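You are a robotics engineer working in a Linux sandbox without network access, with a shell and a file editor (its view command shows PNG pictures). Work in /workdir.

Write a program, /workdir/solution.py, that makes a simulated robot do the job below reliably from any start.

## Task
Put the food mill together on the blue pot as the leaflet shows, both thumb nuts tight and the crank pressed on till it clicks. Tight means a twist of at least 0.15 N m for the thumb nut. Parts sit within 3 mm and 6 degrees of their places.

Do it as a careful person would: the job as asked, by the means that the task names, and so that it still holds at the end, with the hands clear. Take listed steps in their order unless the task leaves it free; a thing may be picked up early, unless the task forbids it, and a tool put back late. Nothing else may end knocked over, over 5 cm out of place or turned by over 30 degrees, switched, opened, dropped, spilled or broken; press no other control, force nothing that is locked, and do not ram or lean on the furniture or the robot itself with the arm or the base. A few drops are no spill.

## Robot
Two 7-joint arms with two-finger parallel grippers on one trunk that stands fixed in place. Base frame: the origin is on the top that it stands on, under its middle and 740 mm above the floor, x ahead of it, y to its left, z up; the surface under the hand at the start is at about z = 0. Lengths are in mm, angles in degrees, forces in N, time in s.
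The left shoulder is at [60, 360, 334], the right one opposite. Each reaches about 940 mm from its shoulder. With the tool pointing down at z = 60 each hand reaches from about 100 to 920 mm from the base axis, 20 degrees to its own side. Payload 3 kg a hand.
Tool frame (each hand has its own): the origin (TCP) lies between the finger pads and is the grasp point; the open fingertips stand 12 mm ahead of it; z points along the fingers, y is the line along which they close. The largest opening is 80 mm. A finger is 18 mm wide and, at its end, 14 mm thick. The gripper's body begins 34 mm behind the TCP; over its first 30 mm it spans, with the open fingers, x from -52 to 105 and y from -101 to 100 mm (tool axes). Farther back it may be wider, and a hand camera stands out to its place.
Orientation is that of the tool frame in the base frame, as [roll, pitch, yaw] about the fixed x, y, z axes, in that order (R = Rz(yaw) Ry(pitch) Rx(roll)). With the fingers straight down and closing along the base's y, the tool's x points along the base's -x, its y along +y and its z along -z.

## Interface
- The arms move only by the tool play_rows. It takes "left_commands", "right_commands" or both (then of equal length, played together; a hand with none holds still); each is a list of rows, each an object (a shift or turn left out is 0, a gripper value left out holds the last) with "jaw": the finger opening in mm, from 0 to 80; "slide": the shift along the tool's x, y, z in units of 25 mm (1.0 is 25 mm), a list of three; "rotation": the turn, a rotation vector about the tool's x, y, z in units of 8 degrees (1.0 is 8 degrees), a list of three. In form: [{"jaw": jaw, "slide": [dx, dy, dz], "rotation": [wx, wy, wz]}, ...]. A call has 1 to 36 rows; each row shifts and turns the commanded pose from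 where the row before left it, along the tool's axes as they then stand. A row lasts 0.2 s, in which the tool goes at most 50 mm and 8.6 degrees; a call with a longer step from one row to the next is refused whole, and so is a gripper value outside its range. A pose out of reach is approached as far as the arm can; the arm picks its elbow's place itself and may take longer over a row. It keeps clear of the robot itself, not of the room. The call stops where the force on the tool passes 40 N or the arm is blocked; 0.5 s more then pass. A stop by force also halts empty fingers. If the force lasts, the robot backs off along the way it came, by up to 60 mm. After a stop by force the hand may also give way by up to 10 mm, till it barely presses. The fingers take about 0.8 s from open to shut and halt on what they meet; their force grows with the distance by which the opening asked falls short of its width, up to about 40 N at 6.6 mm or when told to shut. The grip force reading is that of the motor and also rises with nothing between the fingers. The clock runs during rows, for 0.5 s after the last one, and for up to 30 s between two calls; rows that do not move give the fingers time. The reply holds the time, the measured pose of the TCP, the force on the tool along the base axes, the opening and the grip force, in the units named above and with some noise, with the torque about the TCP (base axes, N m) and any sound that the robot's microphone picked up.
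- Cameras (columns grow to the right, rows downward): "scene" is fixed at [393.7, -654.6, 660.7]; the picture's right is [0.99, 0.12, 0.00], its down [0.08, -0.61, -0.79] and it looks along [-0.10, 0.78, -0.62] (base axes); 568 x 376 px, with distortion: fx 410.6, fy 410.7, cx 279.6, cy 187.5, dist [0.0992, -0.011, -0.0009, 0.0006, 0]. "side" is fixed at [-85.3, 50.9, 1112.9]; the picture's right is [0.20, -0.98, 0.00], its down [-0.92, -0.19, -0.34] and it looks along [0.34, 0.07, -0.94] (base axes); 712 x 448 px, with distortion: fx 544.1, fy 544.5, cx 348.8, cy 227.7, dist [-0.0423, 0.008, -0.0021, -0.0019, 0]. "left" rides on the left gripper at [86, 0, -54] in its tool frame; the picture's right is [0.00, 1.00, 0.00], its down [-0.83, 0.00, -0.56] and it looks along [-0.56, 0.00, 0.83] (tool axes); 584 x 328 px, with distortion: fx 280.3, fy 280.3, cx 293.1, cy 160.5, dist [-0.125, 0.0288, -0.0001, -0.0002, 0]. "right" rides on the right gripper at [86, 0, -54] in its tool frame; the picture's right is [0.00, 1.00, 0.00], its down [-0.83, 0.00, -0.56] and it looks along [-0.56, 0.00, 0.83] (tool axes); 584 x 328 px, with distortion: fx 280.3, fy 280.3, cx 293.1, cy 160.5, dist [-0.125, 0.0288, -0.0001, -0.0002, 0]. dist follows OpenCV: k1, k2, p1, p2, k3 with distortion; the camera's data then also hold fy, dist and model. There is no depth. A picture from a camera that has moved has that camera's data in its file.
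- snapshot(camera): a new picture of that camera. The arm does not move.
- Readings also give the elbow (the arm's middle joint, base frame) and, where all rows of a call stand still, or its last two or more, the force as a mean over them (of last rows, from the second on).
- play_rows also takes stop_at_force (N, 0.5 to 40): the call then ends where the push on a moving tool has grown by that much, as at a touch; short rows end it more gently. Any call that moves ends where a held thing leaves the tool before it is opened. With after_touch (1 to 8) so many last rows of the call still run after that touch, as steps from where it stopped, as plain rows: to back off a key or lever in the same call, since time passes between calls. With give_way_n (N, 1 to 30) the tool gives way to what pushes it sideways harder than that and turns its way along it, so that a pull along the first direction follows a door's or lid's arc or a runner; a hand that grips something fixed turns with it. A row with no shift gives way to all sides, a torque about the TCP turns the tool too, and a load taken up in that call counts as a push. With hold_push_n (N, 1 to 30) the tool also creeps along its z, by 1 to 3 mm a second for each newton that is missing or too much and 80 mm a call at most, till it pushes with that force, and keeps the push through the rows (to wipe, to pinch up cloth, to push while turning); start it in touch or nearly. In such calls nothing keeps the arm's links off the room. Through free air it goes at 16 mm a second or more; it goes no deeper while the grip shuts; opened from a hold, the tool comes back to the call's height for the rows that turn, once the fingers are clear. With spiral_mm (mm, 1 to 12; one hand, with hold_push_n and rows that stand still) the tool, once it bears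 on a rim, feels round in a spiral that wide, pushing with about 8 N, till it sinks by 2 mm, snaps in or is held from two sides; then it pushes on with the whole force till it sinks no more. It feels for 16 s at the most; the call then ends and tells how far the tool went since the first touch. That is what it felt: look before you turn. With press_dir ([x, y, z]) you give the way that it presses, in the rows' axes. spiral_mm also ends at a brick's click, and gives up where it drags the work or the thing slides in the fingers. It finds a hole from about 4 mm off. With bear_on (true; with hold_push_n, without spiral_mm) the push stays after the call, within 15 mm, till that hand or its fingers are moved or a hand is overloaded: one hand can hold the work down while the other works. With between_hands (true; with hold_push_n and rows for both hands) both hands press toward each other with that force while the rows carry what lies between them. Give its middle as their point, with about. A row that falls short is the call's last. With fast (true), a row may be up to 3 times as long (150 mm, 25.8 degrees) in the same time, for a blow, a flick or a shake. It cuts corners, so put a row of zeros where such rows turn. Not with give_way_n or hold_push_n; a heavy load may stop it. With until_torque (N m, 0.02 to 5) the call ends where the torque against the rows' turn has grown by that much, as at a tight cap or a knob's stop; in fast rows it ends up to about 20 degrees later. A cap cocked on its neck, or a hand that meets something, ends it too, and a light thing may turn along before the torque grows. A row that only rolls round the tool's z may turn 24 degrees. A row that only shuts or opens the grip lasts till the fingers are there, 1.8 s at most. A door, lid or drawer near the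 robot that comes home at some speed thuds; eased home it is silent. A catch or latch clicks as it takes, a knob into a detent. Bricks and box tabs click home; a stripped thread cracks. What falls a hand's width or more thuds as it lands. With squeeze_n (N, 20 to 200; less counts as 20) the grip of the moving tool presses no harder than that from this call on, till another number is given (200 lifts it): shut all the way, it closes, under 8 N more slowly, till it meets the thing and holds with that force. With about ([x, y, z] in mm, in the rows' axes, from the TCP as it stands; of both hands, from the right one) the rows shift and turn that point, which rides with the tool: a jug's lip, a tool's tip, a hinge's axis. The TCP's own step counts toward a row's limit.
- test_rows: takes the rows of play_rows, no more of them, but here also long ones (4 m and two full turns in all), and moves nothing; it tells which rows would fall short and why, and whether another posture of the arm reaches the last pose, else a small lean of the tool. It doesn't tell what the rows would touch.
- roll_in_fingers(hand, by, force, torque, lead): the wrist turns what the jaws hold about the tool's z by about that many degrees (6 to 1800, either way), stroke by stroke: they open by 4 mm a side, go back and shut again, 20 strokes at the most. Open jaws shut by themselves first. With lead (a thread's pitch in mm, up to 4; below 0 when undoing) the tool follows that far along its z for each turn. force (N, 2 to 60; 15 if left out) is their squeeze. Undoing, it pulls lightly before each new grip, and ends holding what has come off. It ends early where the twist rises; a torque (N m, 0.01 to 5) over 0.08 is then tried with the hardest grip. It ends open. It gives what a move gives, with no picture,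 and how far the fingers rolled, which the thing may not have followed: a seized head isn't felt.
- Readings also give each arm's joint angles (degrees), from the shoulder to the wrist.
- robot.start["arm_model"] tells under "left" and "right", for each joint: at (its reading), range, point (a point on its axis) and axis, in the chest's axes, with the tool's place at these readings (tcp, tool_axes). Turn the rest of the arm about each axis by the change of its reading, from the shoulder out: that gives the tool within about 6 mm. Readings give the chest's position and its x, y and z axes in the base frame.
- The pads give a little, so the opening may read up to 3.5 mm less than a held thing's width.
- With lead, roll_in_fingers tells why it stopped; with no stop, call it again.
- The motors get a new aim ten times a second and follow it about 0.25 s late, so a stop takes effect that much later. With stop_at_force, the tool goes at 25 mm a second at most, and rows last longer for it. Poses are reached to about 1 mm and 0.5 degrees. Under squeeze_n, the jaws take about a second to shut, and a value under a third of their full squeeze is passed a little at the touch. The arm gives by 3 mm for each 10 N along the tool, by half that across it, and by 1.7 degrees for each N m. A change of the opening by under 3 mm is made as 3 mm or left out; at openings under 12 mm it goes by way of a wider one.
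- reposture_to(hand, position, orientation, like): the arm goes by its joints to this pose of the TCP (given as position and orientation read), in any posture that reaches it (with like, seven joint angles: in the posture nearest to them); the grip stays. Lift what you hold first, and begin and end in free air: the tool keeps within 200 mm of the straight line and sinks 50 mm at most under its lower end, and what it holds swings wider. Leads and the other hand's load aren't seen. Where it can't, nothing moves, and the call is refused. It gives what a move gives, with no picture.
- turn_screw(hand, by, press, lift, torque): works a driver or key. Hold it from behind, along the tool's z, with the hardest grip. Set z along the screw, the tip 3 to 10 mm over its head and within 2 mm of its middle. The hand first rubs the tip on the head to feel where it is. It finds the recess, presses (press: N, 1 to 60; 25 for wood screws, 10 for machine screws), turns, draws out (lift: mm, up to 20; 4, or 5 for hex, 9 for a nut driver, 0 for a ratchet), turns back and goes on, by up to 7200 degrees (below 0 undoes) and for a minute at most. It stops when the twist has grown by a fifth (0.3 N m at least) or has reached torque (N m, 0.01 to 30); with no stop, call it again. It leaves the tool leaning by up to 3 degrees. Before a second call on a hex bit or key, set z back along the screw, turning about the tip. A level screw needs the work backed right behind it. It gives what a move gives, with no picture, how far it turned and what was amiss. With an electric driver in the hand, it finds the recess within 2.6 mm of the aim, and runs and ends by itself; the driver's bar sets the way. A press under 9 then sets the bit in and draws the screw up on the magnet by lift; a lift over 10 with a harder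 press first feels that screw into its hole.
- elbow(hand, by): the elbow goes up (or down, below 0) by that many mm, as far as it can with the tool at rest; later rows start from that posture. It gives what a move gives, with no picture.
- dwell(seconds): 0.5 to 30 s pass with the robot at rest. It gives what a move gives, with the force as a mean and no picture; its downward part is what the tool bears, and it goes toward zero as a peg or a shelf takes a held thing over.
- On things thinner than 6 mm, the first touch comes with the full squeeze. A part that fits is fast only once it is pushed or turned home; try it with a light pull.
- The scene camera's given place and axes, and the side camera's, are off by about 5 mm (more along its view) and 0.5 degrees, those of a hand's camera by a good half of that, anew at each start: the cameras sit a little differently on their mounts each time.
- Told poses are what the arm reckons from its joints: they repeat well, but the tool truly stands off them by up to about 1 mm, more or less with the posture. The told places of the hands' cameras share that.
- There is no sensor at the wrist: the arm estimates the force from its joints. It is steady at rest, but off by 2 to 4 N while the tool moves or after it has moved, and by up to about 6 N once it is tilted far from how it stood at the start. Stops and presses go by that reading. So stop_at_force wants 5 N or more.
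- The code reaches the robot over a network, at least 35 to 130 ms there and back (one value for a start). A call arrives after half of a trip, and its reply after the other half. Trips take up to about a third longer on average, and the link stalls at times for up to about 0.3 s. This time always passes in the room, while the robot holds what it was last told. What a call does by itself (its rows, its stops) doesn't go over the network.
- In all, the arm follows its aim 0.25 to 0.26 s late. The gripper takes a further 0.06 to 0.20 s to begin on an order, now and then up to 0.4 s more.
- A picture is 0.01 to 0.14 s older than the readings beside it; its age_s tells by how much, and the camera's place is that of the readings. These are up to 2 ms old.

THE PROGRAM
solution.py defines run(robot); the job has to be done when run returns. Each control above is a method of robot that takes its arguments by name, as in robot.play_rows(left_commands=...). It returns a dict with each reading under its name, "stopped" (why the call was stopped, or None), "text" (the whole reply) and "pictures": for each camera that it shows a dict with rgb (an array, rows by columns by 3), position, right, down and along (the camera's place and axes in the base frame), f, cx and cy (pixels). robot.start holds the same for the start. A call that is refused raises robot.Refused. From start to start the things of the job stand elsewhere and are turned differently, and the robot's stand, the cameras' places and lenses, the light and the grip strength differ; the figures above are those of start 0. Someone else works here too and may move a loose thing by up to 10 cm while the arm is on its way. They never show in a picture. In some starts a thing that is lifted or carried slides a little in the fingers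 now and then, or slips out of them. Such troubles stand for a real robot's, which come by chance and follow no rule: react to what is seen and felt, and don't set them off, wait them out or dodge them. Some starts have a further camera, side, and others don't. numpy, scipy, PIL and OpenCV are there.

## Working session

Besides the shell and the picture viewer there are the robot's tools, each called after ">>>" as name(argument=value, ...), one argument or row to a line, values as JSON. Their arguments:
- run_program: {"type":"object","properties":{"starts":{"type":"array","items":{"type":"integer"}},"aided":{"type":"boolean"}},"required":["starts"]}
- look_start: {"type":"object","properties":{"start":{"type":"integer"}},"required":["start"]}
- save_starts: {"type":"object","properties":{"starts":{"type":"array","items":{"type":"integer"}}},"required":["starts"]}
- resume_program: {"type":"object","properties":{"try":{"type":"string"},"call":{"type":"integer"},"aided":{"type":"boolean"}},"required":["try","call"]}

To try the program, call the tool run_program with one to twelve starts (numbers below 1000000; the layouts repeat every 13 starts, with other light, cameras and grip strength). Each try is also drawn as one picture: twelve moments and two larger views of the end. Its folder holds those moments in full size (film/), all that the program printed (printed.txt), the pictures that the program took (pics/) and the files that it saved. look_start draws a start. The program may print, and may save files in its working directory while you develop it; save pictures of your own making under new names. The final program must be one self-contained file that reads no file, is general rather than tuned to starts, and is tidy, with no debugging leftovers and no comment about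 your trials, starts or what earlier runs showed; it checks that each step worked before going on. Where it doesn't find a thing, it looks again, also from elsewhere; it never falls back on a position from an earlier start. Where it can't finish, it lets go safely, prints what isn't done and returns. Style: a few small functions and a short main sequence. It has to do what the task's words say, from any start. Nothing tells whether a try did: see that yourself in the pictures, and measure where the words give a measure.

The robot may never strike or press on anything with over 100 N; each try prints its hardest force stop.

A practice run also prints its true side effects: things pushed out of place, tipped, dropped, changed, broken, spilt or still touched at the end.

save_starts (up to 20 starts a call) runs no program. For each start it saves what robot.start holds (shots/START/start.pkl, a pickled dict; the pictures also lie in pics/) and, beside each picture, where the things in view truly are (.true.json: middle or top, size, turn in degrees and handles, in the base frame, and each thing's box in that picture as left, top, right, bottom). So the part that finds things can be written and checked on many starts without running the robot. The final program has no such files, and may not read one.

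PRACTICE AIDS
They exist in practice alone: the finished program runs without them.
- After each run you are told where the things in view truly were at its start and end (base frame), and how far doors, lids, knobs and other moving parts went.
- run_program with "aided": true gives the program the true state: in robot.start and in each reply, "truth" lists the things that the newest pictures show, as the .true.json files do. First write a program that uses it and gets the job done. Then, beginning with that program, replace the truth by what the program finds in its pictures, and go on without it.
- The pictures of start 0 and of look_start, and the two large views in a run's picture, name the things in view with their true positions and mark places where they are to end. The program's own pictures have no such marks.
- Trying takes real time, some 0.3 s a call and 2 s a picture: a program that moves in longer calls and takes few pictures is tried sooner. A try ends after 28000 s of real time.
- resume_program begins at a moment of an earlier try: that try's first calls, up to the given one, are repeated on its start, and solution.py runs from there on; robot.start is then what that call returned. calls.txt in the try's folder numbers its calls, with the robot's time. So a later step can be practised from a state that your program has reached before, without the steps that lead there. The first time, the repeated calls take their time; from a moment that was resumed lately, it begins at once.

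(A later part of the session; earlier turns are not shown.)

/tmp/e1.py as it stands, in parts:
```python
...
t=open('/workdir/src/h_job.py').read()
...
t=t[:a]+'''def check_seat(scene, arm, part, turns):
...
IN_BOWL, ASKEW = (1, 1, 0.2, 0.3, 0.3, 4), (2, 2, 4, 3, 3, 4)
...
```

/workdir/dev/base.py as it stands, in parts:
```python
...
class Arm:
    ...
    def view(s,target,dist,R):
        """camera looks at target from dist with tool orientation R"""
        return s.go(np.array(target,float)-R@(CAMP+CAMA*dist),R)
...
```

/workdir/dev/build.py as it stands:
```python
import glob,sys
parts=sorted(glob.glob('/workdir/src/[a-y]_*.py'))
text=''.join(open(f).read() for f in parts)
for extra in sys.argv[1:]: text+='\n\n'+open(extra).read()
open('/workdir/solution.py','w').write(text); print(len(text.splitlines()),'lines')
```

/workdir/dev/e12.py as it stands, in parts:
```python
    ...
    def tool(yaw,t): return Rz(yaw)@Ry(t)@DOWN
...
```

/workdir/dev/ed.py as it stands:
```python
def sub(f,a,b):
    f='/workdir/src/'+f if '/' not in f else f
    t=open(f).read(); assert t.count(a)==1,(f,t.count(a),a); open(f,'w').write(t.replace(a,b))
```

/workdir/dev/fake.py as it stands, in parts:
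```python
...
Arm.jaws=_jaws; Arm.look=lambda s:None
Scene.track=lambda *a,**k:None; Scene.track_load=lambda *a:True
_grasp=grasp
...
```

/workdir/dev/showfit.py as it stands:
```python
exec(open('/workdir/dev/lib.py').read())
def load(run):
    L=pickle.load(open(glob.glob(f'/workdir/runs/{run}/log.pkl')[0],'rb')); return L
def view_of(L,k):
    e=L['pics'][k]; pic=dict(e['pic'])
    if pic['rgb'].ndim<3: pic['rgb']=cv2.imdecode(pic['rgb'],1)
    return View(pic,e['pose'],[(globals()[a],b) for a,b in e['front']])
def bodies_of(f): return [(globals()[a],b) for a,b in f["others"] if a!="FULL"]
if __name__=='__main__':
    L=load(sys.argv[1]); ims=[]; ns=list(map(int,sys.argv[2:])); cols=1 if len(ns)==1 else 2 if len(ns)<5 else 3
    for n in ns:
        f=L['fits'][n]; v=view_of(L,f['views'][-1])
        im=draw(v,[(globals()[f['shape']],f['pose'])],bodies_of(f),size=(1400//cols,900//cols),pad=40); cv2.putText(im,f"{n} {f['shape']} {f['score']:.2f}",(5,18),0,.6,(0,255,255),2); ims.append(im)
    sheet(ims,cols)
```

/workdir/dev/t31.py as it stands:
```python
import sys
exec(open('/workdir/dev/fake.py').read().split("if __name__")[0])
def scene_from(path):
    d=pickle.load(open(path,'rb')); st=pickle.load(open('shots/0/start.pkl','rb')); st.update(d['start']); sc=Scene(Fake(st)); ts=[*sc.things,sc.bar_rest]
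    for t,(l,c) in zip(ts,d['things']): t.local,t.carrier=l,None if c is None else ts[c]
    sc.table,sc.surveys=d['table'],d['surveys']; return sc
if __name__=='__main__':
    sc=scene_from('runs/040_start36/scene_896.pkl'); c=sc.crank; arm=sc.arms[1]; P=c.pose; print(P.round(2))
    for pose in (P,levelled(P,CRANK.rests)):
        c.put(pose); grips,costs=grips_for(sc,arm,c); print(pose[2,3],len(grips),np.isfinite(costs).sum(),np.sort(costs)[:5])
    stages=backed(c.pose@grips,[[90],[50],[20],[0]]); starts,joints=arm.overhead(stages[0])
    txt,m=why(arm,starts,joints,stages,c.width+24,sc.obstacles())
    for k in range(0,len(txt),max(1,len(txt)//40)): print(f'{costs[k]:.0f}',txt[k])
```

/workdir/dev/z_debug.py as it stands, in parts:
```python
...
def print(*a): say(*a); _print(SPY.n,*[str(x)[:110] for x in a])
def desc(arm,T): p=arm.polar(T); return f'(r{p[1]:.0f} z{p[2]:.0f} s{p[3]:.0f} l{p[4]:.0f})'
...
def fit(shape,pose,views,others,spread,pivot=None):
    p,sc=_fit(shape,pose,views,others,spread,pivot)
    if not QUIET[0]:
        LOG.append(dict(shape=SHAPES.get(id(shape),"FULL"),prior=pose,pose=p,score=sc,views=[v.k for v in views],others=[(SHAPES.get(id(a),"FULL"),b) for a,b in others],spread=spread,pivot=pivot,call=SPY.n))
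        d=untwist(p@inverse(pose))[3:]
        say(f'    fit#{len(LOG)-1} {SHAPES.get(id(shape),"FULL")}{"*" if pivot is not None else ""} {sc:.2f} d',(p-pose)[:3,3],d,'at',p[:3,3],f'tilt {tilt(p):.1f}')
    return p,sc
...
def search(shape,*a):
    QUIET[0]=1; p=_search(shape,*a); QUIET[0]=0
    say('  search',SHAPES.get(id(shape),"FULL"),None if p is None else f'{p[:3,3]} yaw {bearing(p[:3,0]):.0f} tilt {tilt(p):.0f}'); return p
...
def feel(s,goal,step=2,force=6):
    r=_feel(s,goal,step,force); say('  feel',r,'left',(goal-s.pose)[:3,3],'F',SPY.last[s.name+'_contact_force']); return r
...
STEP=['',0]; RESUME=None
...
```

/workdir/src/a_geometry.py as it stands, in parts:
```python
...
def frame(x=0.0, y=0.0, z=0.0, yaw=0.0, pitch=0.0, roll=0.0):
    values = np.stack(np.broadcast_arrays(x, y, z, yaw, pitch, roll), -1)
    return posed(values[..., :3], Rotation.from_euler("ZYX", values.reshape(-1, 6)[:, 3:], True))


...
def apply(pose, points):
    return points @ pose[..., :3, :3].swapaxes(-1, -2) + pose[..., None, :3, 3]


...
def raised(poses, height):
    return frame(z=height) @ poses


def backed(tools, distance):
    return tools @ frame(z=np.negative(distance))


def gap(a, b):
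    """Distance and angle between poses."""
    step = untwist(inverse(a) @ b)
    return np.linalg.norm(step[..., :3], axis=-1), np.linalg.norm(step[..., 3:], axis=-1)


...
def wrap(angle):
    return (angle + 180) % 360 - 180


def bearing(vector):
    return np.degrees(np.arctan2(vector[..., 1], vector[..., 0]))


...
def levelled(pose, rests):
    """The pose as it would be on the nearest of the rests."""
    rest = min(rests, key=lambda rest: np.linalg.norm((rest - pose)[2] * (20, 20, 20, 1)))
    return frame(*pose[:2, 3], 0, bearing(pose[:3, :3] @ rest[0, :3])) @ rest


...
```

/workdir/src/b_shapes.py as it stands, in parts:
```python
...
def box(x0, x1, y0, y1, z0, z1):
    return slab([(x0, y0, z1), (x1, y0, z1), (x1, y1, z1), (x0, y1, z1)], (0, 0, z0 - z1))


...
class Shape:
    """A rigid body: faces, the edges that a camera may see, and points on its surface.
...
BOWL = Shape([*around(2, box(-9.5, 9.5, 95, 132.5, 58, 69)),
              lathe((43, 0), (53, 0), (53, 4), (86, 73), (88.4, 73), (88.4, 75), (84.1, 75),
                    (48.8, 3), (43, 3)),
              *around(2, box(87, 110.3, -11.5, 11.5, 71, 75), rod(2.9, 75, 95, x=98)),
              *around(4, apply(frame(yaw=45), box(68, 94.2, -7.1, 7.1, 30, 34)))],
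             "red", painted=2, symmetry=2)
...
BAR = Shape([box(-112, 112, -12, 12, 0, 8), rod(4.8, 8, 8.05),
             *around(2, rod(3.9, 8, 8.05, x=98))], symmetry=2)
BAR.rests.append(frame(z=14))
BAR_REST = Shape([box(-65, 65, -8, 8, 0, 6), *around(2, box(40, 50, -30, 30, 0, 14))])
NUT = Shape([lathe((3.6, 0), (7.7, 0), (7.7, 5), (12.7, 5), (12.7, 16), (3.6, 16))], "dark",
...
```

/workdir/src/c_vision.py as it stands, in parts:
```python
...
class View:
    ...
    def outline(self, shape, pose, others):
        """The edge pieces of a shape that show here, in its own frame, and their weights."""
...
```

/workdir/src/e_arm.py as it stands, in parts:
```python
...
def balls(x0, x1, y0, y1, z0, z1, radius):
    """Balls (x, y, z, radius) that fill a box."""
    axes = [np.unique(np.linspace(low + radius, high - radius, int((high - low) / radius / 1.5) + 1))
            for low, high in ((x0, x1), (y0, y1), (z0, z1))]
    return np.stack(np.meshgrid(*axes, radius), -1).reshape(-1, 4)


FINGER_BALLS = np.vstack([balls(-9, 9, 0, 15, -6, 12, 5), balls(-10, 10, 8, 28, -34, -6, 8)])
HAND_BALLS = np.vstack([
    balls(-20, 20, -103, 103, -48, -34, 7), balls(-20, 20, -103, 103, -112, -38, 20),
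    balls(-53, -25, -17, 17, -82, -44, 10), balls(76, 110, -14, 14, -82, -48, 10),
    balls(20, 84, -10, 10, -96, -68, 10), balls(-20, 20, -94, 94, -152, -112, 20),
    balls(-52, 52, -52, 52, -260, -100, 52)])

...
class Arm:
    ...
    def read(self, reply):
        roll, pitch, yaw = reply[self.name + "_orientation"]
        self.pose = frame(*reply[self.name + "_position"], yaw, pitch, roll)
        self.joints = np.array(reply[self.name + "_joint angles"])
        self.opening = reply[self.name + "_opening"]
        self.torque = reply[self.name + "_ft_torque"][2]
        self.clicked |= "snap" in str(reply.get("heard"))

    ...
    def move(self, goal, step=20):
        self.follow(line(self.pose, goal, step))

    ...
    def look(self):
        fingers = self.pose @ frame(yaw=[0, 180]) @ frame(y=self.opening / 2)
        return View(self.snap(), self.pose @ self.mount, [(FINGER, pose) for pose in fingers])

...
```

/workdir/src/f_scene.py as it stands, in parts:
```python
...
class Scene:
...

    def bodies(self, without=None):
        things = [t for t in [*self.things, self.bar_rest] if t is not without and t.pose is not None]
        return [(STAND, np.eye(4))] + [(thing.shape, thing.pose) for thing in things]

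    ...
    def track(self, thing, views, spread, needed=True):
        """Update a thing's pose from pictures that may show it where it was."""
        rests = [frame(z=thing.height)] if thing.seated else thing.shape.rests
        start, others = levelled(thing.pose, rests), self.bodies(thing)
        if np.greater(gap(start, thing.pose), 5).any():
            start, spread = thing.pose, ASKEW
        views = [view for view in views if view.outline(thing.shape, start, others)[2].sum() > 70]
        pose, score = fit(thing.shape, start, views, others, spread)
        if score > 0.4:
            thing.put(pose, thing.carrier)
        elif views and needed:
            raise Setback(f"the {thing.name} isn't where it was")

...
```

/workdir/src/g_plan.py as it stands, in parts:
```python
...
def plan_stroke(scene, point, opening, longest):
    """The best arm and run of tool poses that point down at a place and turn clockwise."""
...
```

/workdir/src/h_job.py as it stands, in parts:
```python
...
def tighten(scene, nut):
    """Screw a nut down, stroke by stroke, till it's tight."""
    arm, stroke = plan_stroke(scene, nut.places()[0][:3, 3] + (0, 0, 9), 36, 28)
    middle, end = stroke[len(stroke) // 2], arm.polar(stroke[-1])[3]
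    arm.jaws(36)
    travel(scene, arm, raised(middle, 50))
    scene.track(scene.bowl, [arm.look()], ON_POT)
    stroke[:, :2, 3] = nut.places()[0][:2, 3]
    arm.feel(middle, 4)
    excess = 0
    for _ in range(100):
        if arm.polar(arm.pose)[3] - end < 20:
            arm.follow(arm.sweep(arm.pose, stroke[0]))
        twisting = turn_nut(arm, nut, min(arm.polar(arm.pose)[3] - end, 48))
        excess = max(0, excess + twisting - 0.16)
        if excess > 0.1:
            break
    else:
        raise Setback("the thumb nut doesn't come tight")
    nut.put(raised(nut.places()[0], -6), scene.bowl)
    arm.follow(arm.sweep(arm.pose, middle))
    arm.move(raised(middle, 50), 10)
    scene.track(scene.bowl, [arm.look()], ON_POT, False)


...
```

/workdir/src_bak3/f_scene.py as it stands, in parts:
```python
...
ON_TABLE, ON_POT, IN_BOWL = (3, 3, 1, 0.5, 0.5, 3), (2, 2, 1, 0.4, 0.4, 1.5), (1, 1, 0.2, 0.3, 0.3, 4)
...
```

```bash
cd /workdir && for f in runs/040_*/log.txt runs/039_start{15,19,20,21}/log.txt runs/03[56]_*/log.txt; do echo -n "${f:5:11} "; awk '/STEP.*press_crank/,/STEP 14/' $f | grep -E "feel|snap|Setback" | sed 's/.*feel \([A-Za-z]*\) left\(.*\) F.*/\1\2/; s/.*heard//' | tr '\n' ' '; echo; done | grep "\[" ; python dev/showfit.py 040_start34 165 169 197 && sed -n 765,775p runs/040_start29/calls.txt; ls runs/040_start29/film
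```

```text
040_start26  snap True [ -1.2  -0.9 -17.5] 
040_start27 True [ -0.6  -1.2 -21.5]  snap True [ -0.8  -0.3 -20.2] 
040_start28 True [ -0.9   0.6 -21.3]  snap True [ -1.8   0.8 -20.4] 
040_start29 True [ -1.4  -0.5 -21.8] True [ -2.2  -0.5 -21.8]  snap [771 1563s] Setback: the right arm fell short 
040_start30 True [ -0.4   0.5 -21.1]  snap True [ -1.1   0.7 -20.3] 
040_start31 True [ -0.3  -0.1 -21.9]  snap True [ -0.6   0.5 -20.4] 
040_start33 True [ -2.   -0.9 -19. ]  snap True [ -2.9  -1.1 -17.8] 
040_start34 True [ -0.1   0.7 -21.5]  snap True [ -0.3   0.3 -20.4] 
040_start35 True [ -1.    0.4 -21.6] True [ -1.2   0.8 -21.5]  snap True [ -3.1   0.8 -20.3] 
040_start36  snap True [  0.1   0.9 -20.4] 
040_start37  snap True [ -0.5  -0.5 -20.8] 
040_start38  snap True [  0.3  -1.2 -20.1] 
039_start15 True [ -0.7   0.3 -21.6]  snap True [ -1.4   1.  -20.3] 
039_start19 True [ -0.5   0.  -21.4] True [ -0.9   1.1 -21.3]  snap True [ -1.1   0.7 -19.9] 
039_start20  snap True [ -0.5  -0.9 -18.4] 
039_start21  snap True [ -0.3   0.1 -20.5] 
036_start11 True [ -0.2  -0.6 -21.4] True [  0.   -1.5 -21.4]  snap True [  0.   -1.5 -20.2] 
036_start12 True [ -0.2  -0.4 -21.6] True [ -1.3  -0.5 -21.7]  snap True [ -0.6  -0.3 -20.5] 
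036_start3/  snap True [ -1.3  -0.3 -20.9] 
036_start4/ True [ -0.1   0.4 -22.4]  snap True [ -1.1   0.9 -21.1] 
765 1550.8 s play_rows
766 1551.7 s play_rows
767 1552.4 s play_rows
768 1556.5 s play_rows
769 1557.5 s play_rows
770 1558.2 s play_rows
771 1563.0 s play_rows
772 1565.1 s play_rows
773 1566.3 s play_rows
774 1569.0 s play_rows
775 1571.5 s reposture_to
00_0s.png
01_38s.png
02_119s.png
03_186s.png
04_267s.png
05_372s.png
06_576s.png
07_792s.png
08_988s.png
09_1157s.png
10_1426s.png
11_1635s.png
```

View /workdir/v/m.png

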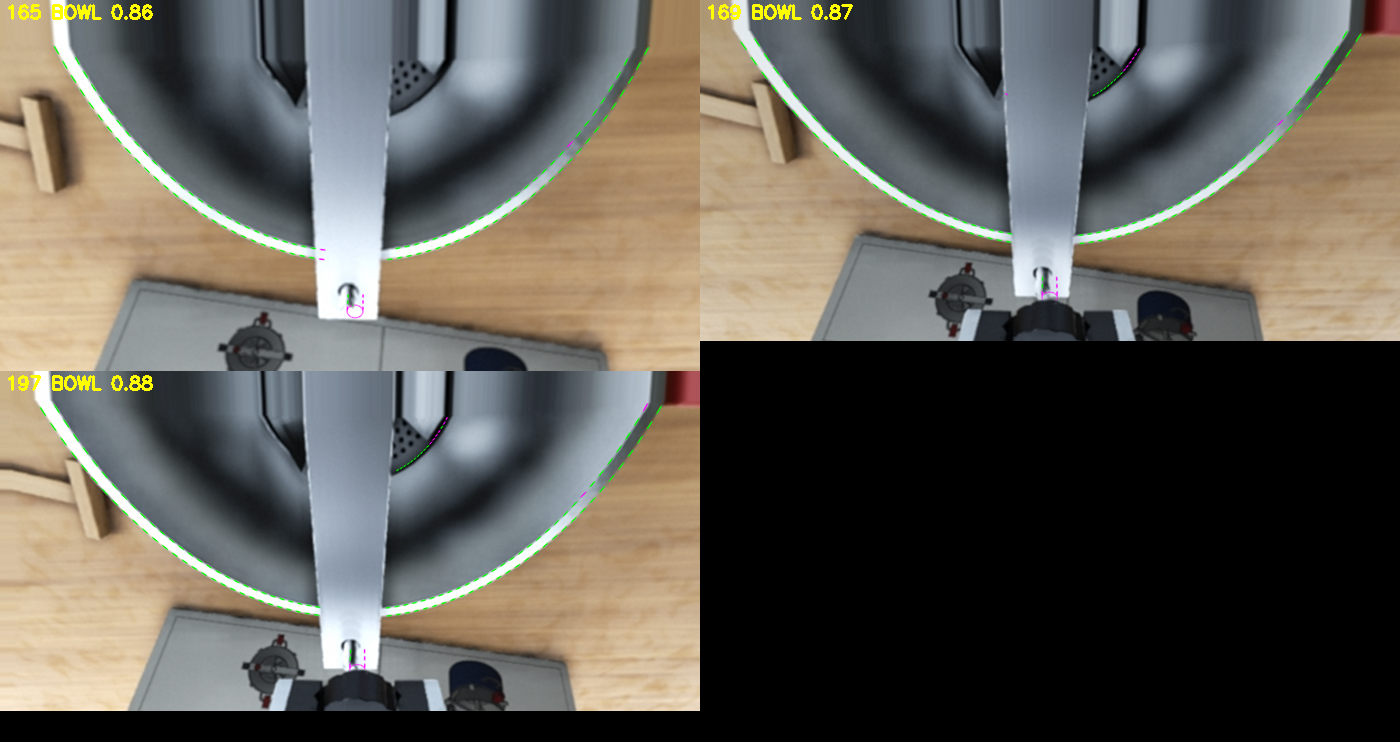

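```bash
cd /workdir && cat > /tmp/e6.py <<'EOF'
exec(open('/workdir/dev/ed.py').read())
sub('b_shapes.py','''BAR_REST = Shape(''','''BARRED_BOWL = Shape([*BOWL.solids, *(solid + (0, 0, 75) for solid in BAR.solids)])
BAR_REST = Shape(''')
sub('f_scene.py','''    def bodies(self, without=None):
        things = [t for t in [*self.things, self.bar_rest] if t is not without and t.pose is not None]
''','''    def bodies(self, *without):
        things = [t for t in [*self.things, self.bar_rest] if t not in without and t.pose is not None]
''')
sub('f_scene.py','''        start, others = levelled(thing.pose, rests), self.bodies(thing)
        if np.greater(gap(start, thing.pose), 5).any():
            start, spread = thing.pose, ASKEW
        views = [view for view in views if view.outline(thing.shape, start, others)[2].sum() > 70]
        pose, score = fit(thing.shape, start, views, others, spread)
''','''        shape, start, others = thing.shape, levelled(thing.pose, rests), self.bodies(thing)
        if np.greater(gap(start, thing.pose), 5).any():
            start, spread = thing.pose, ASKEW
        if thing is self.bar.carrier:
            shape, others = BARRED_BOWL, self.bodies(thing, self.bar)
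        views = [view for view in views if view.outline(shape, start, others)[2].sum() > 70]
        pose, score = fit(shape, start, views, others, spread)
''')
sub('h_job.py','''    arm.move(raised(middle, 50), 10)
    scene.track(scene.bowl, [arm.look()], ON_POT, False)''','''    arm.move(raised(middle, 50), 10)
    scene.track(scene.bowl, [arm.look()], ON_TABLE, False)''')
EOF
python /tmp/e6.py; cat > dev/t33.py <<'EOF'
exec(open('/workdir/dev/showfit.py').read().split("if __name__")[0])
R=[]
for run in sorted(glob.glob('/workdir/runs/040_*')):
    L=load(run.split('/')[-1]); seen=set()
    for n,f in enumerate(L['fits']):
        if f['shape']!='BOWL' or f['pivot'] is not None: continue
        bar=[b for a,b in f['others'] if a=='BAR' and 130<b[2,3]<140]
        if not bar or f['call']//6 in seen or len(f['views'])!=1: continue
        seen.add(f['call']//6); k=f['views'][-1]; t=[x for x in L['pics'][k]['truth'] if x['name']=='mill bowl']
        if not t: continue
        v=view_of(L,k); o=[(globals()[a],b) for a,b in f['others'] if a not in('BAR','FULL')]
        p,s=fit(BARRED_BOWL,f['prior'],[v],o,f['spread'])
        e=lambda P:[(bearing(P[:3,0])-t[0]['yaw']+90)%180-90,*(P[:2,3]-t[0]['centre'][:2])]
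        R.append([*e(f['pose']),f['score'],*e(p),s])
        if abs(R[-1][0])>1.2 or abs(R[-1][4])>1.2 or s<.5: print(run[-7:],n,f['call'],np.round(R[-1],1))
R=np.array(R); print(len(R),np.sqrt((R**2).mean(0)).round(2),R[:,7].min())
EOF
cat > dev/t34.py <<'EOF'
exec(open('/workdir/dev/t31.py').read().split("if __name__=='__main__':\n    sc")[0])
import re
for run in sorted(glob.glob('/workdir/runs/040_*')):
    c=re.search(r'\[(\d+) \d+s\] STEP 13',open(run+'/log.txt').read()).group(1); sc=scene_from(f'{run}/scene_{c}.pkl')
    arm,(tool,)=plan_stroke(sc,sc.crank.pose[:3,3]+(0,0,40),0,1); print(run[-7:],arm.name,desc(arm,tool),round(wrap(bearing(tool[:3,0])-bearing(sc.crank.pose[:3,0]))))
EOF
export OMP_NUM_THREADS=1 OPENBLAS_NUM_THREADS=1; (python dev/t34.py > /tmp/o2.txt 2>&1 &); timeout 550 python -u dev/t33.py; cat /tmp/o2.txt
```

```text
start27 126 470 [ 2.7  0.4  0.1  0.8 -0.6  0.4  0.1  0.8]
start27 138 484 [-1.7  0.1  0.5  0.8 -0.9  0.1  0.5  0.9]
start28 128 295 [-1.5 -1.  -0.4  0.9 -0.3 -1.  -0.3  0.8]
start28 132 301 [-1.4 -1.  -0.3  0.9 -0.4 -1.  -0.3  0.8]
start28 167 546 [ 1.2 -0.4 -0.7  0.8  0.3 -0.6 -0.4  0.8]
start34 165 617 [ 1.5  0.5 -0.4  0.9 -0.2  0.2 -0.3  0.8]
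start34 169 619 [ 1.3  0.7 -0.5  0.9 -0.3  0.6 -0.5  0.9]
start34 173 624 [ 1.2  0.4 -0.2  0.9 -0.4  0.3 -0.2  0.9]
start34 185 636 [ 1.2  0.6 -0.6  0.9 -0.3  0.4 -0.5  0.9]
start34 201 655 [ 1.5  0.9 -0.3  0.9 -0.   0.7 -0.3  0.9]
start34 205 661 [ 1.4  0.8 -0.2  0.9 -0.1  0.7 -0.1  0.8]
start34 213 671 [ 1.6  0.5 -0.3  0.9 -0.   0.4 -0.3  0.9]
start34 217 675 [ 1.4  0.2 -0.4  0.9 -0.1  0.1 -0.4  0.9]
start35 159 758 [-1.2  0.2  0.2  0.6 -0.8 -0.  -0.2  0.7]
start38 115 222 [ 0.6 -0.8  1.8  0.6  1.3 -0.8  1.5  0.6]
230 [0.59 0.61 0.6  0.77 0.41 0.62 0.64 0.77] 0.5250561390048963
start26 right (r524 z204 s-79 l30) 95
start27 right (r631 z201 s57 l0) -169
start28 left (r543 z201 s47 l0) 12
start29 right (r714 z201 s145 l0) -168
start30 left (r526 z201 s-41 l0) -170
start31 right (r519 z201 s65 l0) -166
start33 right (r575 z204 s-79 l30) 79
start34 left (r631 z201 s71 l0) 10
start35 left (r582 z201 s55 l0) 12
start36 left (r692 z201 s79 l0) -171
start37 right (r579 z202 s33 l0) -171
start38 right (r583 z201 s33 l0) 13
```

```bash
cd /workdir && grep -n "BARRED_BOWL" src/*.py | cut -c1-120 && sed -n '/^def press_crank/,/^def attempt/p' src/h_job.py && sed -n '/    def survey/,/    def track_load/p' src/f_scene.py
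```

```text
src/b_shapes.py:130:BARRED_BOWL = Shape([*BOWL.solids, *(solid + (0, 0, 75) for solid in BAR.solids)])
src/f_scene.py:135:            shape, others = BARRED_BOWL, self.bodies(thing, self.bar)
def press_crank(scene):
    """Press on the crank's hub with the shut fingers, harder each time, till it clicks."""
    arm, (tool,) = plan_stroke(scene, scene.crank.pose[:3, 3] + (0, 0, 40), 0, 1)
    if any(arm.clicked for arm in scene.arms):
        return
    travel(scene, arm, raised(tool, 50))
    scene.track(scene.bowl, [arm.look()], ON_POT)
    arm.jaws(0)
    tool[:2, 3] = scene.crank.pose[:2, 3] - 12 * tool[:2, 2]
    for force in (15, 25, 35, 40):
        arm.settle(tool)
        arm.feel(raised(tool, -30), 1.5, force)
        arm.move(raised(tool, 10), 10)
        if arm.clicked:
            return scene.track(scene.bowl, [arm.look()], ON_POT, False)
    raise Setback("the crank doesn't click")


def attempt(scene, step, *arguments):
    def survey(self):
        """Find all loose things anew, looking up to three times."""
        views, loose = [], {thing: thing.pose for thing in self.things if not thing.seated}
        for _ in range(3):
            views += self.look_around()
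            self.table = table_top(views)
            for thing in loose:
                thing.put(None)
            for thing, last in sorted(loose.items(), key=lambda item: item[1] is None):
                thing.put(search(self.look_of(thing), views, self.bodies(), self.table, last))
            if all(thing.pose is not None for thing in loose):
                break
        if self.bowl.seated and self.pot.pose is not None:
            self.track_bowl_and_pot(best_views(POT, self.pot.pose, views, []), 8)
        if self.bar.pose is not None and tilt(self.bar.pose) < 1 and 7 < self.bar.pose[2, 3] < 21:
            self.bar_rest.put(raised(self.bar.pose, -14))

    def track(self, thing, views, spread, needed=True):
        """Update a thing's pose from pictures that may show it where it was."""
        rests = [frame(z=thing.height)] if thing.seated else thing.shape.rests
        shape, start, others = thing.shape, levelled(thing.pose, rests), self.bodies(thing)
        if np.greater(gap(start, thing.pose), 5).any():
            start, spread = thing.pose, ASKEW
        if thing is self.bar.carrier:
            shape, others = BARRED_BOWL, self.bodies(thing, self.bar)
        views = [view for view in views if view.outline(shape, start, others)[2].sum() > 70]
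        pose, score = fit(shape, start, views, others, spread)
        if score > 0.4:
            thing.put(pose, thing.carrier)
        elif views and needed:
            raise Setback(f"the {thing.name} isn't where it was")

    def track_bowl_and_pot(self, views, turn):
        """Update both poses, the pot's by about so many degrees at most."""
        self.track(self.bowl, views, ON_TABLE, False)
        seen = self.bowl.pose
        self.track(self.pot, views, (*ON_TABLE[:5], turn), False)
        self.bowl.put(seen, self.pot)

    def track_load(self, arm, view):
```

```bash
cd /workdir && python - <<'EOF'
exec(open('/workdir/dev/showfit.py').read().split("if __name__")[0])
ims=[]
for run in ('040_start29','040_start35','040_start33','040_start27'):
    L=load(run); k=max(i for i,p in enumerate(L['pics']) if p['front'] and p['front'][0][0]=='FINGER')
    v=view_of(L,k); im=np.ascontiguousarray(v.rgb.clip(0,255).astype(np.uint8)[...,::-1]); cv2.putText(im,run+f" {L['pics'][k]['call']}",(5,18),0,.6,(0,255,255),2); ims.append(im)
cv2.imwrite('v/m.png',np.vstack([np.hstack(ims[:2]),np.hstack(ims[2:])]))
EOF
for s in 29 35 33 27; do awk '/STEP 12/,/STEP 14/' runs/040_start$s/log.txt | grep -E "fit#.*(CRANK |BOWL)" | tail -4 | cut -c1-120; done
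```

```text
[749 1518s]     fit#177 BOWL 0.85 d [ 0.  -0.3 -0.2] [-0.2 -0.  -0. ] at [623.6  80.   59.8] tilt 0.2
[749 1518s]     fit#178 CRANK 0.70 d [-1.6  1.2 -0.3] [-0.2 -1.1 -0.1] at [622.2  80.8 160.5] tilt 1.1
[749 1518s]     fit#179 CRANK 0.76 d [-1.1  1.3 -0.9] [-0.6 -1.5 -0.1] at [622.6  80.9 159.9] tilt 1.6
[758 1541s]     fit#180 BOWL 0.85 d [-0.2  1.1 -0.2] [0.3 0.2 0. ] at [623.4  81.1  59.8] tilt 0.4
[928 1792s]     fit#193 BOWL 0.82 d [-0.2 -0.2  0.2] [0.1 0.3 0.1] at [503.9 -17.6  60.2] tilt 0.3
[928 1792s]     fit#194 CRANK 0.63 d [-2.8  0.1  0.1] [-0.  -0.3  1.1] at [502.9 -18.3 161.3] tilt 0.3
[928 1792s]     fit#195 CRANK 0.64 d [-1.7 -0.4  1.7] [ 0.8 -1.1  1.1] at [504.  -18.7 162.9] tilt 1.4
[937 1813s]     fit#196 BOWL 0.78 d [ 0.7 -1.4  0.2] [-0.4  0.  -0.1] at [504.6 -18.9  60.2] tilt 0.4
[828 1684s]     fit#188 BOWL 0.81 d [ 0.1 -0.  -0.3] [ 0.2 -0.   0.2] at [204.  196.6  59.7] tilt 0.2
[828 1684s]     fit#189 CRANK 0.73 d [-0.7  0.1  0. ] [-0.2  0.1  1.1] at [203.7 197.2 160.7] tilt 0.2
[828 1684s]     fit#190 CRANK 0.73 d [-1.  -0.6  1. ] [-0.9  0.1  1. ] at [203.4 196.5 161.7] tilt 0.9
[837 1706s]     fit#191 BOWL 0.81 d [ 0.6 -1.3  0.1] [-0.3 -0.5  0. ] at [204.6 195.3  60.1] tilt 0.6
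[810 1525s]     fit#191 BOWL 0.80 d [ 0.1 -0.3  0.3] [0.1 0.1 0. ] at [405.3 167.9  60.3] tilt 0.1
[810 1525s]     fit#192 CRANK 0.69 d [-0.9  0.5 -0. ] [-0.2  0.   1.7] at [403.9 168.9 161.3] tilt 0.2
[810 1525s]     fit#193 CRANK 0.71 d [-1.   0.3  0.3] [-0.7  0.   1.6] at [403.8 168.7 161.6] tilt 0.7
[819 1548s]     fit#194 BOWL 0.80 d [0.  0.1 0. ] [ 0.1  0.1 -0.1] at [405.4 168.1  60. ] tilt 0.1
```

```bash
cd /workdir && cat > /tmp/e7.py <<'EOF'
exec(open('/workdir/dev/ed.py').read())
sub('h_job.py','arm.feel(raised(tool, -30), 1.5, force)','arm.feel(raised(tool, -16 - 0.8 * force), 1.5, force)')
EOF
python /tmp/e7.py; cat > dev/t35.py <<'EOF'
exec(open('/workdir/dev/showfit.py').read().split("if __name__")[0])
L=load('040_start37')
for n in (158,159,161):
    f=L['fits'][n]; e=L['pics'][f['views'][-1]]; F=e['front'][0][1]; op=np.linalg.norm(F[:3,3]-e['front'][1][1][:3,3]); T=F@frame(y=-op/2)
    print(n,f['call'],T[:3,3].round(1),'x',T[:3,0].round(2),'z',T[:3,2].round(2),[(x['centre'],x['yaw']) for x in e['truth'] if x['name']=='mill bowl'])
    if n==161: break
    for back in ((0,) if n==158 else (0,-12,-24,-35)):
        C=apply(backed(T,back),HAND_BALLS[:,:3]); out=[]
        for name,pose in f['others']:
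            if name in('BOWL','BAR','NUT','POT'):
                d=cKDTree(apply(pose,globals()[name].points)).query(C)[0]-HAND_BALLS[:,3]
                if d.min()<15: out.append(f'{name} {d.min():.1f} at {HAND_BALLS[d.argmin()].round()}')
        print('   ',back,*out)
print([(a,b[:3,3].round(1),bearing(b[:3,0]).round(1)) for a,b in f['others'] if a in('BOWL','BAR')])
EOF
export OMP_NUM_THREADS=1 OPENBLAS_NUM_THREADS=1; python dev/t35.py; sed -n 850,866p runs/040_start37/calls.txt | tr '\n' ';'; python dev/showfit.py 040_start37 158 159 161
```

```text
158 856 [318.6  -8.1 105.5] x [-0.99  0.14  0.02] z [-0.02  0.03 -1.  ] [([280.0, 174.0, 108.0], -82.0)]
    0 BOWL 10.6 at [ 13.  96. -41.   7.] BAR 3.7 at [ 13.  76. -41.   7.] NUT 5.6 at [ 13.  86. -41.   7.]
159 859 [318.4  -8.2  50.9] x [-0.99  0.13  0.03] z [-0.02  0.05 -1.  ] [([279.0, 173.0, 108.0], -84.0)]
    0 POT 7.1 at [ 13.  96. -41.   7.] BOWL 4.8 at [  0.  83. -75.  20.] BAR 3.7 at [  0.  83. -92.  20.] NUT 6.1 at [  0.  83. -92.  20.]
    -12 POT 4.5 at [ 13.  96. -41.   7.] BOWL 4.8 at [  0.  83. -92.  20.] BAR 3.5 at [  0.  83. -92.  20.] NUT 9.2 at [  0.  83. -92.  20.]
    -24 POT 4.4 at [ 13.  96. -41.   7.] BOWL 6.2 at [  0.  83. -92.  20.] BAR 6.9 at [  0.  83. -92.  20.] NUT 8.2 at [   0.   74. -132.   20.]
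    -35 POT 4.0 at [ 13.  96. -41.   7.] BOWL 10.9 at [   0.   74. -132.   20.] BAR 3.8 at [   0.   74. -132.   20.] NUT 7.7 at [   0.   74. -132.   20.]
161 864 [ 539.5 -219.7   64.7] x [-1.   -0.    0.02] z [-0.02  0.03 -1.  ] [([279.0, 173.0, 108.0], -88.0)]
[('BOWL', array([280.3, 174.4,  60.9]), np.float64(97.9)), ('BAR', array([280. , 174.5, 135.9]), np.float64(98.3))]
850 1664.0 s reposture_to;851 1686.2 s play_rows;852 1690.2 s reposture_to;853 1692.5 s reposture_to;854 1694.5 s play_rows;855 1695.5 s play_rows;856 1695.5 s snapshot;857 1697.4 s play_rows;858 1698.1 s play_rows;859 1698.2 s snapshot;860 1701.4 s play_rows;861 1702.7 s play_rows;862 1704.2 s play_rows;863 1707.0 s play_rows;864 1707.0 s snapshot;865 1713.3 s play_rows;866 1714.5 s play_rows;
```

```bash
cd /workdir && cat > /tmp/e8.py <<'EOF'
exec(open('/workdir/dev/ed.py').read())
sub('e_arm.py','''    """Balls (x, y, z, radius) that fill a box."""
    axes = [np.unique(np.linspace(low + radius, high - radius, int((high - low) / radius / 1.5) + 1))
            for low, high in ((x0, x1), (y0, y1), (z0, z1))]
''','''    """Balls (x, y, z, radius) that fill a box, with dents of under 2 mm between them."""
    spans = np.array([(x0, x1), (y0, y1), (z0, z1)]) + (radius, -radius)
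    counts = np.ceil(np.diff(spans)[:, 0] / np.sqrt(15 * radius)).astype(int) + 1
    axes = [np.linspace(*span, count) for span, count in zip(spans, counts)]
''')
sub('e_arm.py','''    balls(-20, 20, -103, 103, -48, -34, 7), balls(-20, 20, -103, 103, -112, -38, 20),
    balls(-53, -25, -17, 17, -82, -44, 10), balls(76, 110, -14, 14, -82, -48, 10),
    balls(20, 84, -10, 10, -96, -68, 10), balls(-20, 20, -94, 94, -152, -112, 20),
    balls(-52, 52, -52, 52, -260, -100, 52)])''','''    balls(-20, 20, -103, 103, -48, -34, 7), balls(-22, 22, -104, 104, -98, -38, 22),
    balls(-28, 28, -103, 103, -120, -64, 28), balls(-53, -25, -17, 17, -82, -44, 10),
    balls(76, 110, -14, 14, -82, -48, 10), balls(20, 84, -10, 10, -96, -68, 10),
    balls(-20, 20, -94, 94, -152, -112, 20), balls(-52, 52, -52, 52, -260, -100, 52)])''')
EOF
python /tmp/e8.py; export OMP_NUM_THREADS=1 OPENBLAS_NUM_THREADS=1; python -c "
exec(open('/workdir/dev/lib.py').read()); print(len(HAND_BALLS),len(FINGER_BALLS))"; python dev/t35.py | head -8; sed -i 's/^Scene.track=lambda \*a,\*\*k:None/Scene.track=lambda *a,**k:None/' dev/fake.py; (nohup python -u dev/fake.py 0 1 2 3 4 5 6 > /tmp/f1.txt 2>&1 &); (nohup python -u dev/fake.py 7 8 9 10 11 12 > /tmp/f2.txt 2>&1 &); sleep 540
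```

```text
171 20
158 856 [318.6  -8.1 105.5] x [-0.99  0.14  0.02] z [-0.02  0.03 -1.  ] [([280.0, 174.0, 108.0], -82.0)]
    0 BOWL 10.6 at [ 13.  96. -41.   7.] BAR 3.7 at [ 13.  76. -41.   7.] NUT 5.1 at [  0.  82. -60.  22.]
159 859 [318.4  -8.2  50.9] x [-0.99  0.13  0.03] z [-0.02  0.05 -1.  ] [([279.0, 173.0, 108.0], -84.0)]
    0 POT 7.1 at [ 13.  96. -41.   7.] BOWL 0.1 at [  0.  75. -92.  28.] BAR -5.4 at [  0.  75. -92.  28.] NUT -0.2 at [  0.  75. -92.  28.]
    -12 POT 4.5 at [ 13.  96. -41.   7.] BOWL -3.3 at [  0.  75. -92.  28.] BAR -5.8 at [  0.  75. -92.  28.] NUT 2.9 at [  0.  75. -92.  28.]
    -24 POT 4.4 at [ 13.  96. -41.   7.] BOWL -2.0 at [  0.  75. -92.  28.] BAR -2.2 at [  0.  75. -92.  28.] NUT 8.2 at [   0.   74. -132.   20.]
    -35 POT 4.0 at [ 13.  96. -41.   7.] BOWL 3.4 at [  0.  75. -92.  28.] BAR 3.8 at [   0.   74. -132.   20.] NUT 7.7 at [   0.   74. -132.   20.]
161 864 [ 539.5 -219.7   64.7] x [-1.   -0.    0.02] z [-0.02  0.03 -1.  ] [([279.0, 173.0, 108.0], -88.0)]
```

```bash
sleep 330; cat /tmp/f1.txt /tmp/f2.txt | grep -v "crank s[a-z]* [0-9.]*s None\|overhead" | awk '/layout|SETBACK|short|stroke|None|Error/ || /shift/ || $(NF-10)+0>8' | cut -c1-120; pgrep -f dev/fake.py
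```

```text
layout 0
    sieve disc seat 2.5s None
    sieve disc shift 2.2s 16.5 left (r495 z23 s47 l15) -> (r694 z23 s54 l15)
    stroke right 120 (r620 z161 s129 l-30)
    crank shift 0.5s 17.3 left (r394 z19 s-163 l-31) -> (r569 z32 s-126 l60)
layout 1
    crank shift 0.8s 25.8 left (r618 z19 s-205 l-31) -> (r635 z32 s-93 l60)
layout 2
    thumb nut shift 7.4s 13.2 left (r417 z19 s-106 l15) -> (r672 z19 s-120 l15)
    crank shift 0.9s 21.2 left (r628 z17 s16 l6) -> (r615 z17 s-71 l6)
    crank shift 0.7s 23.5 left (r555 z19 s-69 l-31) -> (r551 z31 s-36 l60)
layout 3
    paddle seat 4.0s 8.6 right (r531 z82 s-117 l15) -> (r715 z149 s-66 l15)
    crank shift 0.4s 27.9 right (r728 z19 s-50 l-31) -> (r623 z32 s-112 l60)
layout 4
    thumb nut seat 8.4s 8.4 right (r442 z19 s-91 l38) -> (r759 z168 s-98 l38)
    crank shift 2.1s 20.5 right (r557 z16 s-8 l1) -> (r563 z16 s-21 l1)
    crank shift 1.5s 25.3 right (r598 z19 s156 l-31) -> (r489 z31 s-113 l60)
layout 5
    crank shift 1.0s 16.4 left (r515 z16 s-120 l1) -> (r504 z16 s19 l1)
    crank shift 0.9s 20.0 left (r502 z19 s-167 l-31) -> (r432 z31 s-118 l60)
layout 6
    crank shift 1.2s 23.3 left (r502 z19 s-188 l-31) -> (r476 z32 s-142 l60)
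layout 7
    spacer seat 10.0s 9.8 right (r257 z17 s-9 l38) -> (r577 z135 s-48 l38)
    spacer shift 3.1s 6.7 left (r716 z14 s32 l0) -> (r440 z14 s46 l0)
    thumb nut seat 6.6s 9.7 right (r209 z19 s1 l45) -> (r667 z168 s-72 l45)
    thumb nut shift 3.2s 7.8 left (r541 z14 s-56 l0) -> (r440 z15 s-44 l0)
    thumb nut seat 19.5s 8.5 right (r472 z19 s-69 l45) -> (r667 z168 s-72 l45)
    stroke right 80 (r667 z161 s105 l-30)
    crank shift 0.8s 20.4 right (r331 z18 s-30 l16) -> (r484 z18 s-51 l16)
    crank shift 1.4s 18.6 left (r420 z19 s-137 l-31) -> (r412 z31 s-33 l60)
layout 8
    sieve disc shift 1.8s 21.5 left (r669 z23 s-39 l-22) -> (r610 z23 s21 l-22)
    thumb nut shift 9.9s 10.0 left (r687 z19 s54 l7) -> (r565 z19 s68 l8)
    spacer seat 1.6s 11.3 right (r195 z17 s-12 l45) -> (r343 z135 s-10 l45)
    spacer shift 2.0s 12.6 right (r196 z17 s-12 l53) -> (r560 z17 s-32 l53)
    thumb nut seat 5.9s 8.2 right (r497 z19 s-15 l38) -> (r258 z168 s-1 l38)
    crank shift 0.8s 14.2 right (r380 z16 s117 l1) -> (r658 z16 s-6 l1)
    crank shift 0.6s 12.7 left (r412 z19 s-111 l-31) -> (r398 z31 s-108 l60)
layout 9
    thumb nut seat 5.3s 8.1 left (r467 z19 s17 l-15) -> (r517 z168 s31 l-15)
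    crank shift 1.0s 20.8 left (r361 z16 s-56 l-1) -> (r467 z16 s-80 l-1)
    crank shift 1.7s 22.5 left (r408 z19 s-79 l-31) -> (r418 z31 s-126 l60)
layout 10
    sieve disc seat 6.3s None
    sieve disc shift 4.3s 9.4 right (r291 z23 s2 l30) -> (r510 z23 s12 l30)
    cross bar seat 0.3s 8.5 right (r424 z26 s-78 l30) -> (r270 z147 s-15 l30)
    thumb nut seat 5.6s 8.2 left (r686 z19 s114 l45) -> (r662 z168 s108 l45)
    stroke left 120 (r662 z160 s-9 l-15)
    crank shift 0.5s 21.0 right (r292 z18 s111 l-14) -> (r537 z18 s-13 l-14)
    crank shift 1.4s 14.3 right (r567 z19 s164 l-31) -> (r561 z31 s37 l60)
layout 11
    thumb nut seat 3.6s 11.2 right (r159 z19 s-7 l45) -> (r659 z168 s-59 l45)
    thumb nut shift 7.1s 15.3 left (r575 z19 s106 l45) -> (r488 z19 s55 l45)
    crank shift 0.8s 28.1 right (r207 z19 s-130 l-31) -> (r349 z32 s-102 l60)
layout 12
    crank shift 1.1s 19.3 left (r486 z19 s-90 l1) -> (r554 z20 s7 l1)
    crank shift 2.2s 17.0 right (r442 z19 s97 l-31) -> (r396 z31 s11 l60)
```

```bash
cd /workdir && export OMP_NUM_THREADS=1 OPENBLAS_NUM_THREADS=1 && (timeout 280 python dev/t8.py 100 101 102 > /tmp/o1.txt 2>&1 & timeout 280 python dev/t8.py 104 107 110 > /tmp/o2.txt 2>&1; wait); cat /tmp/o1.txt /tmp/o2.txt | cut -c1-300; python dev/build.py dev/z_debug.py
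```

```text
100 leaflet 0.3/0 (3s) | pot 0.4/-0 (3s) | bowl 0.4/0 (4s) | disc 0.8/-0 (2s) | bar 0.6/-1 (2s) | crank 0.4/-1 (3s) | paddle 2.1/-1 (6s) | nut 1.3/0 (3s) | nut 0.2/0 (4s) | sleeve 0.6/0 (2s) 35
101 leaflet 0.7/0 (3s) | pot 0.5/0 (3s) | bowl 0.5/-0 (3s) | disc 1.6/-0 (2s) | bar 0.9/-0 (2s) | crank 1.5/1 (6s) | paddle 0.6/3 (13s) | nut 0.4/-0 (2s) | nut 0.4/-0 (2s) | sleeve 0.4/0 (2s) 41
102 leaflet 0.3/-0 (3s) | pot 0.3/0 (3s) | bowl 0.6/0 (8s) | disc 0.7/-0 (2s) | bar 0.7/-0 (2s) | crank 1.2/1 (5s) | paddle 0.5/2 (13s) | nut 0.6/-0 (2s) | nut 0.1/0 (2s) | sleeve 0.3/-0 (4s) 46
104 leaflet 1.3/-0 (3s) | pot 0.9/1 (3s) | bowl 0.4/0 (4s) | disc 0.7/-0 (2s) | bar 0.9/-0 (2s) | crank 1.1/-1 (3s) | paddle 1.3/-0 (6s) | nut 0.8/-0 (2s) | nut 0.3/-0 (2s) | sleeve 0.7/-0 (2s) 32
107 leaflet 0.6/-0 (4s) | pot 1.6/0 (3s) | bowl 1.1/1 (8s) | disc 1.7/-0 (2s) | bar 1.1/-0 (2s) | crank 1.7/-1 (6s) | paddle 0.5/1 (10s) | nut 1.3/0 (2s) | nut 1.4/0 (4s) | sleeve 0.6/0 (2s) 45
110 leaflet 1.1/0 (4s) | pot 1.0/-0 (3s) | bowl 0.4/-0 (7s) | disc 0.4/0 (2s) | bar 0.9/-0 (2s) | crank 0.9/-0 (6s) | paddle 1.9/1 (13s) | nut 1.4/-0 (2s) | nut 0.6/-0 (2s) | sleeve 0.2/-0 (2s) 45
1512 lines
```

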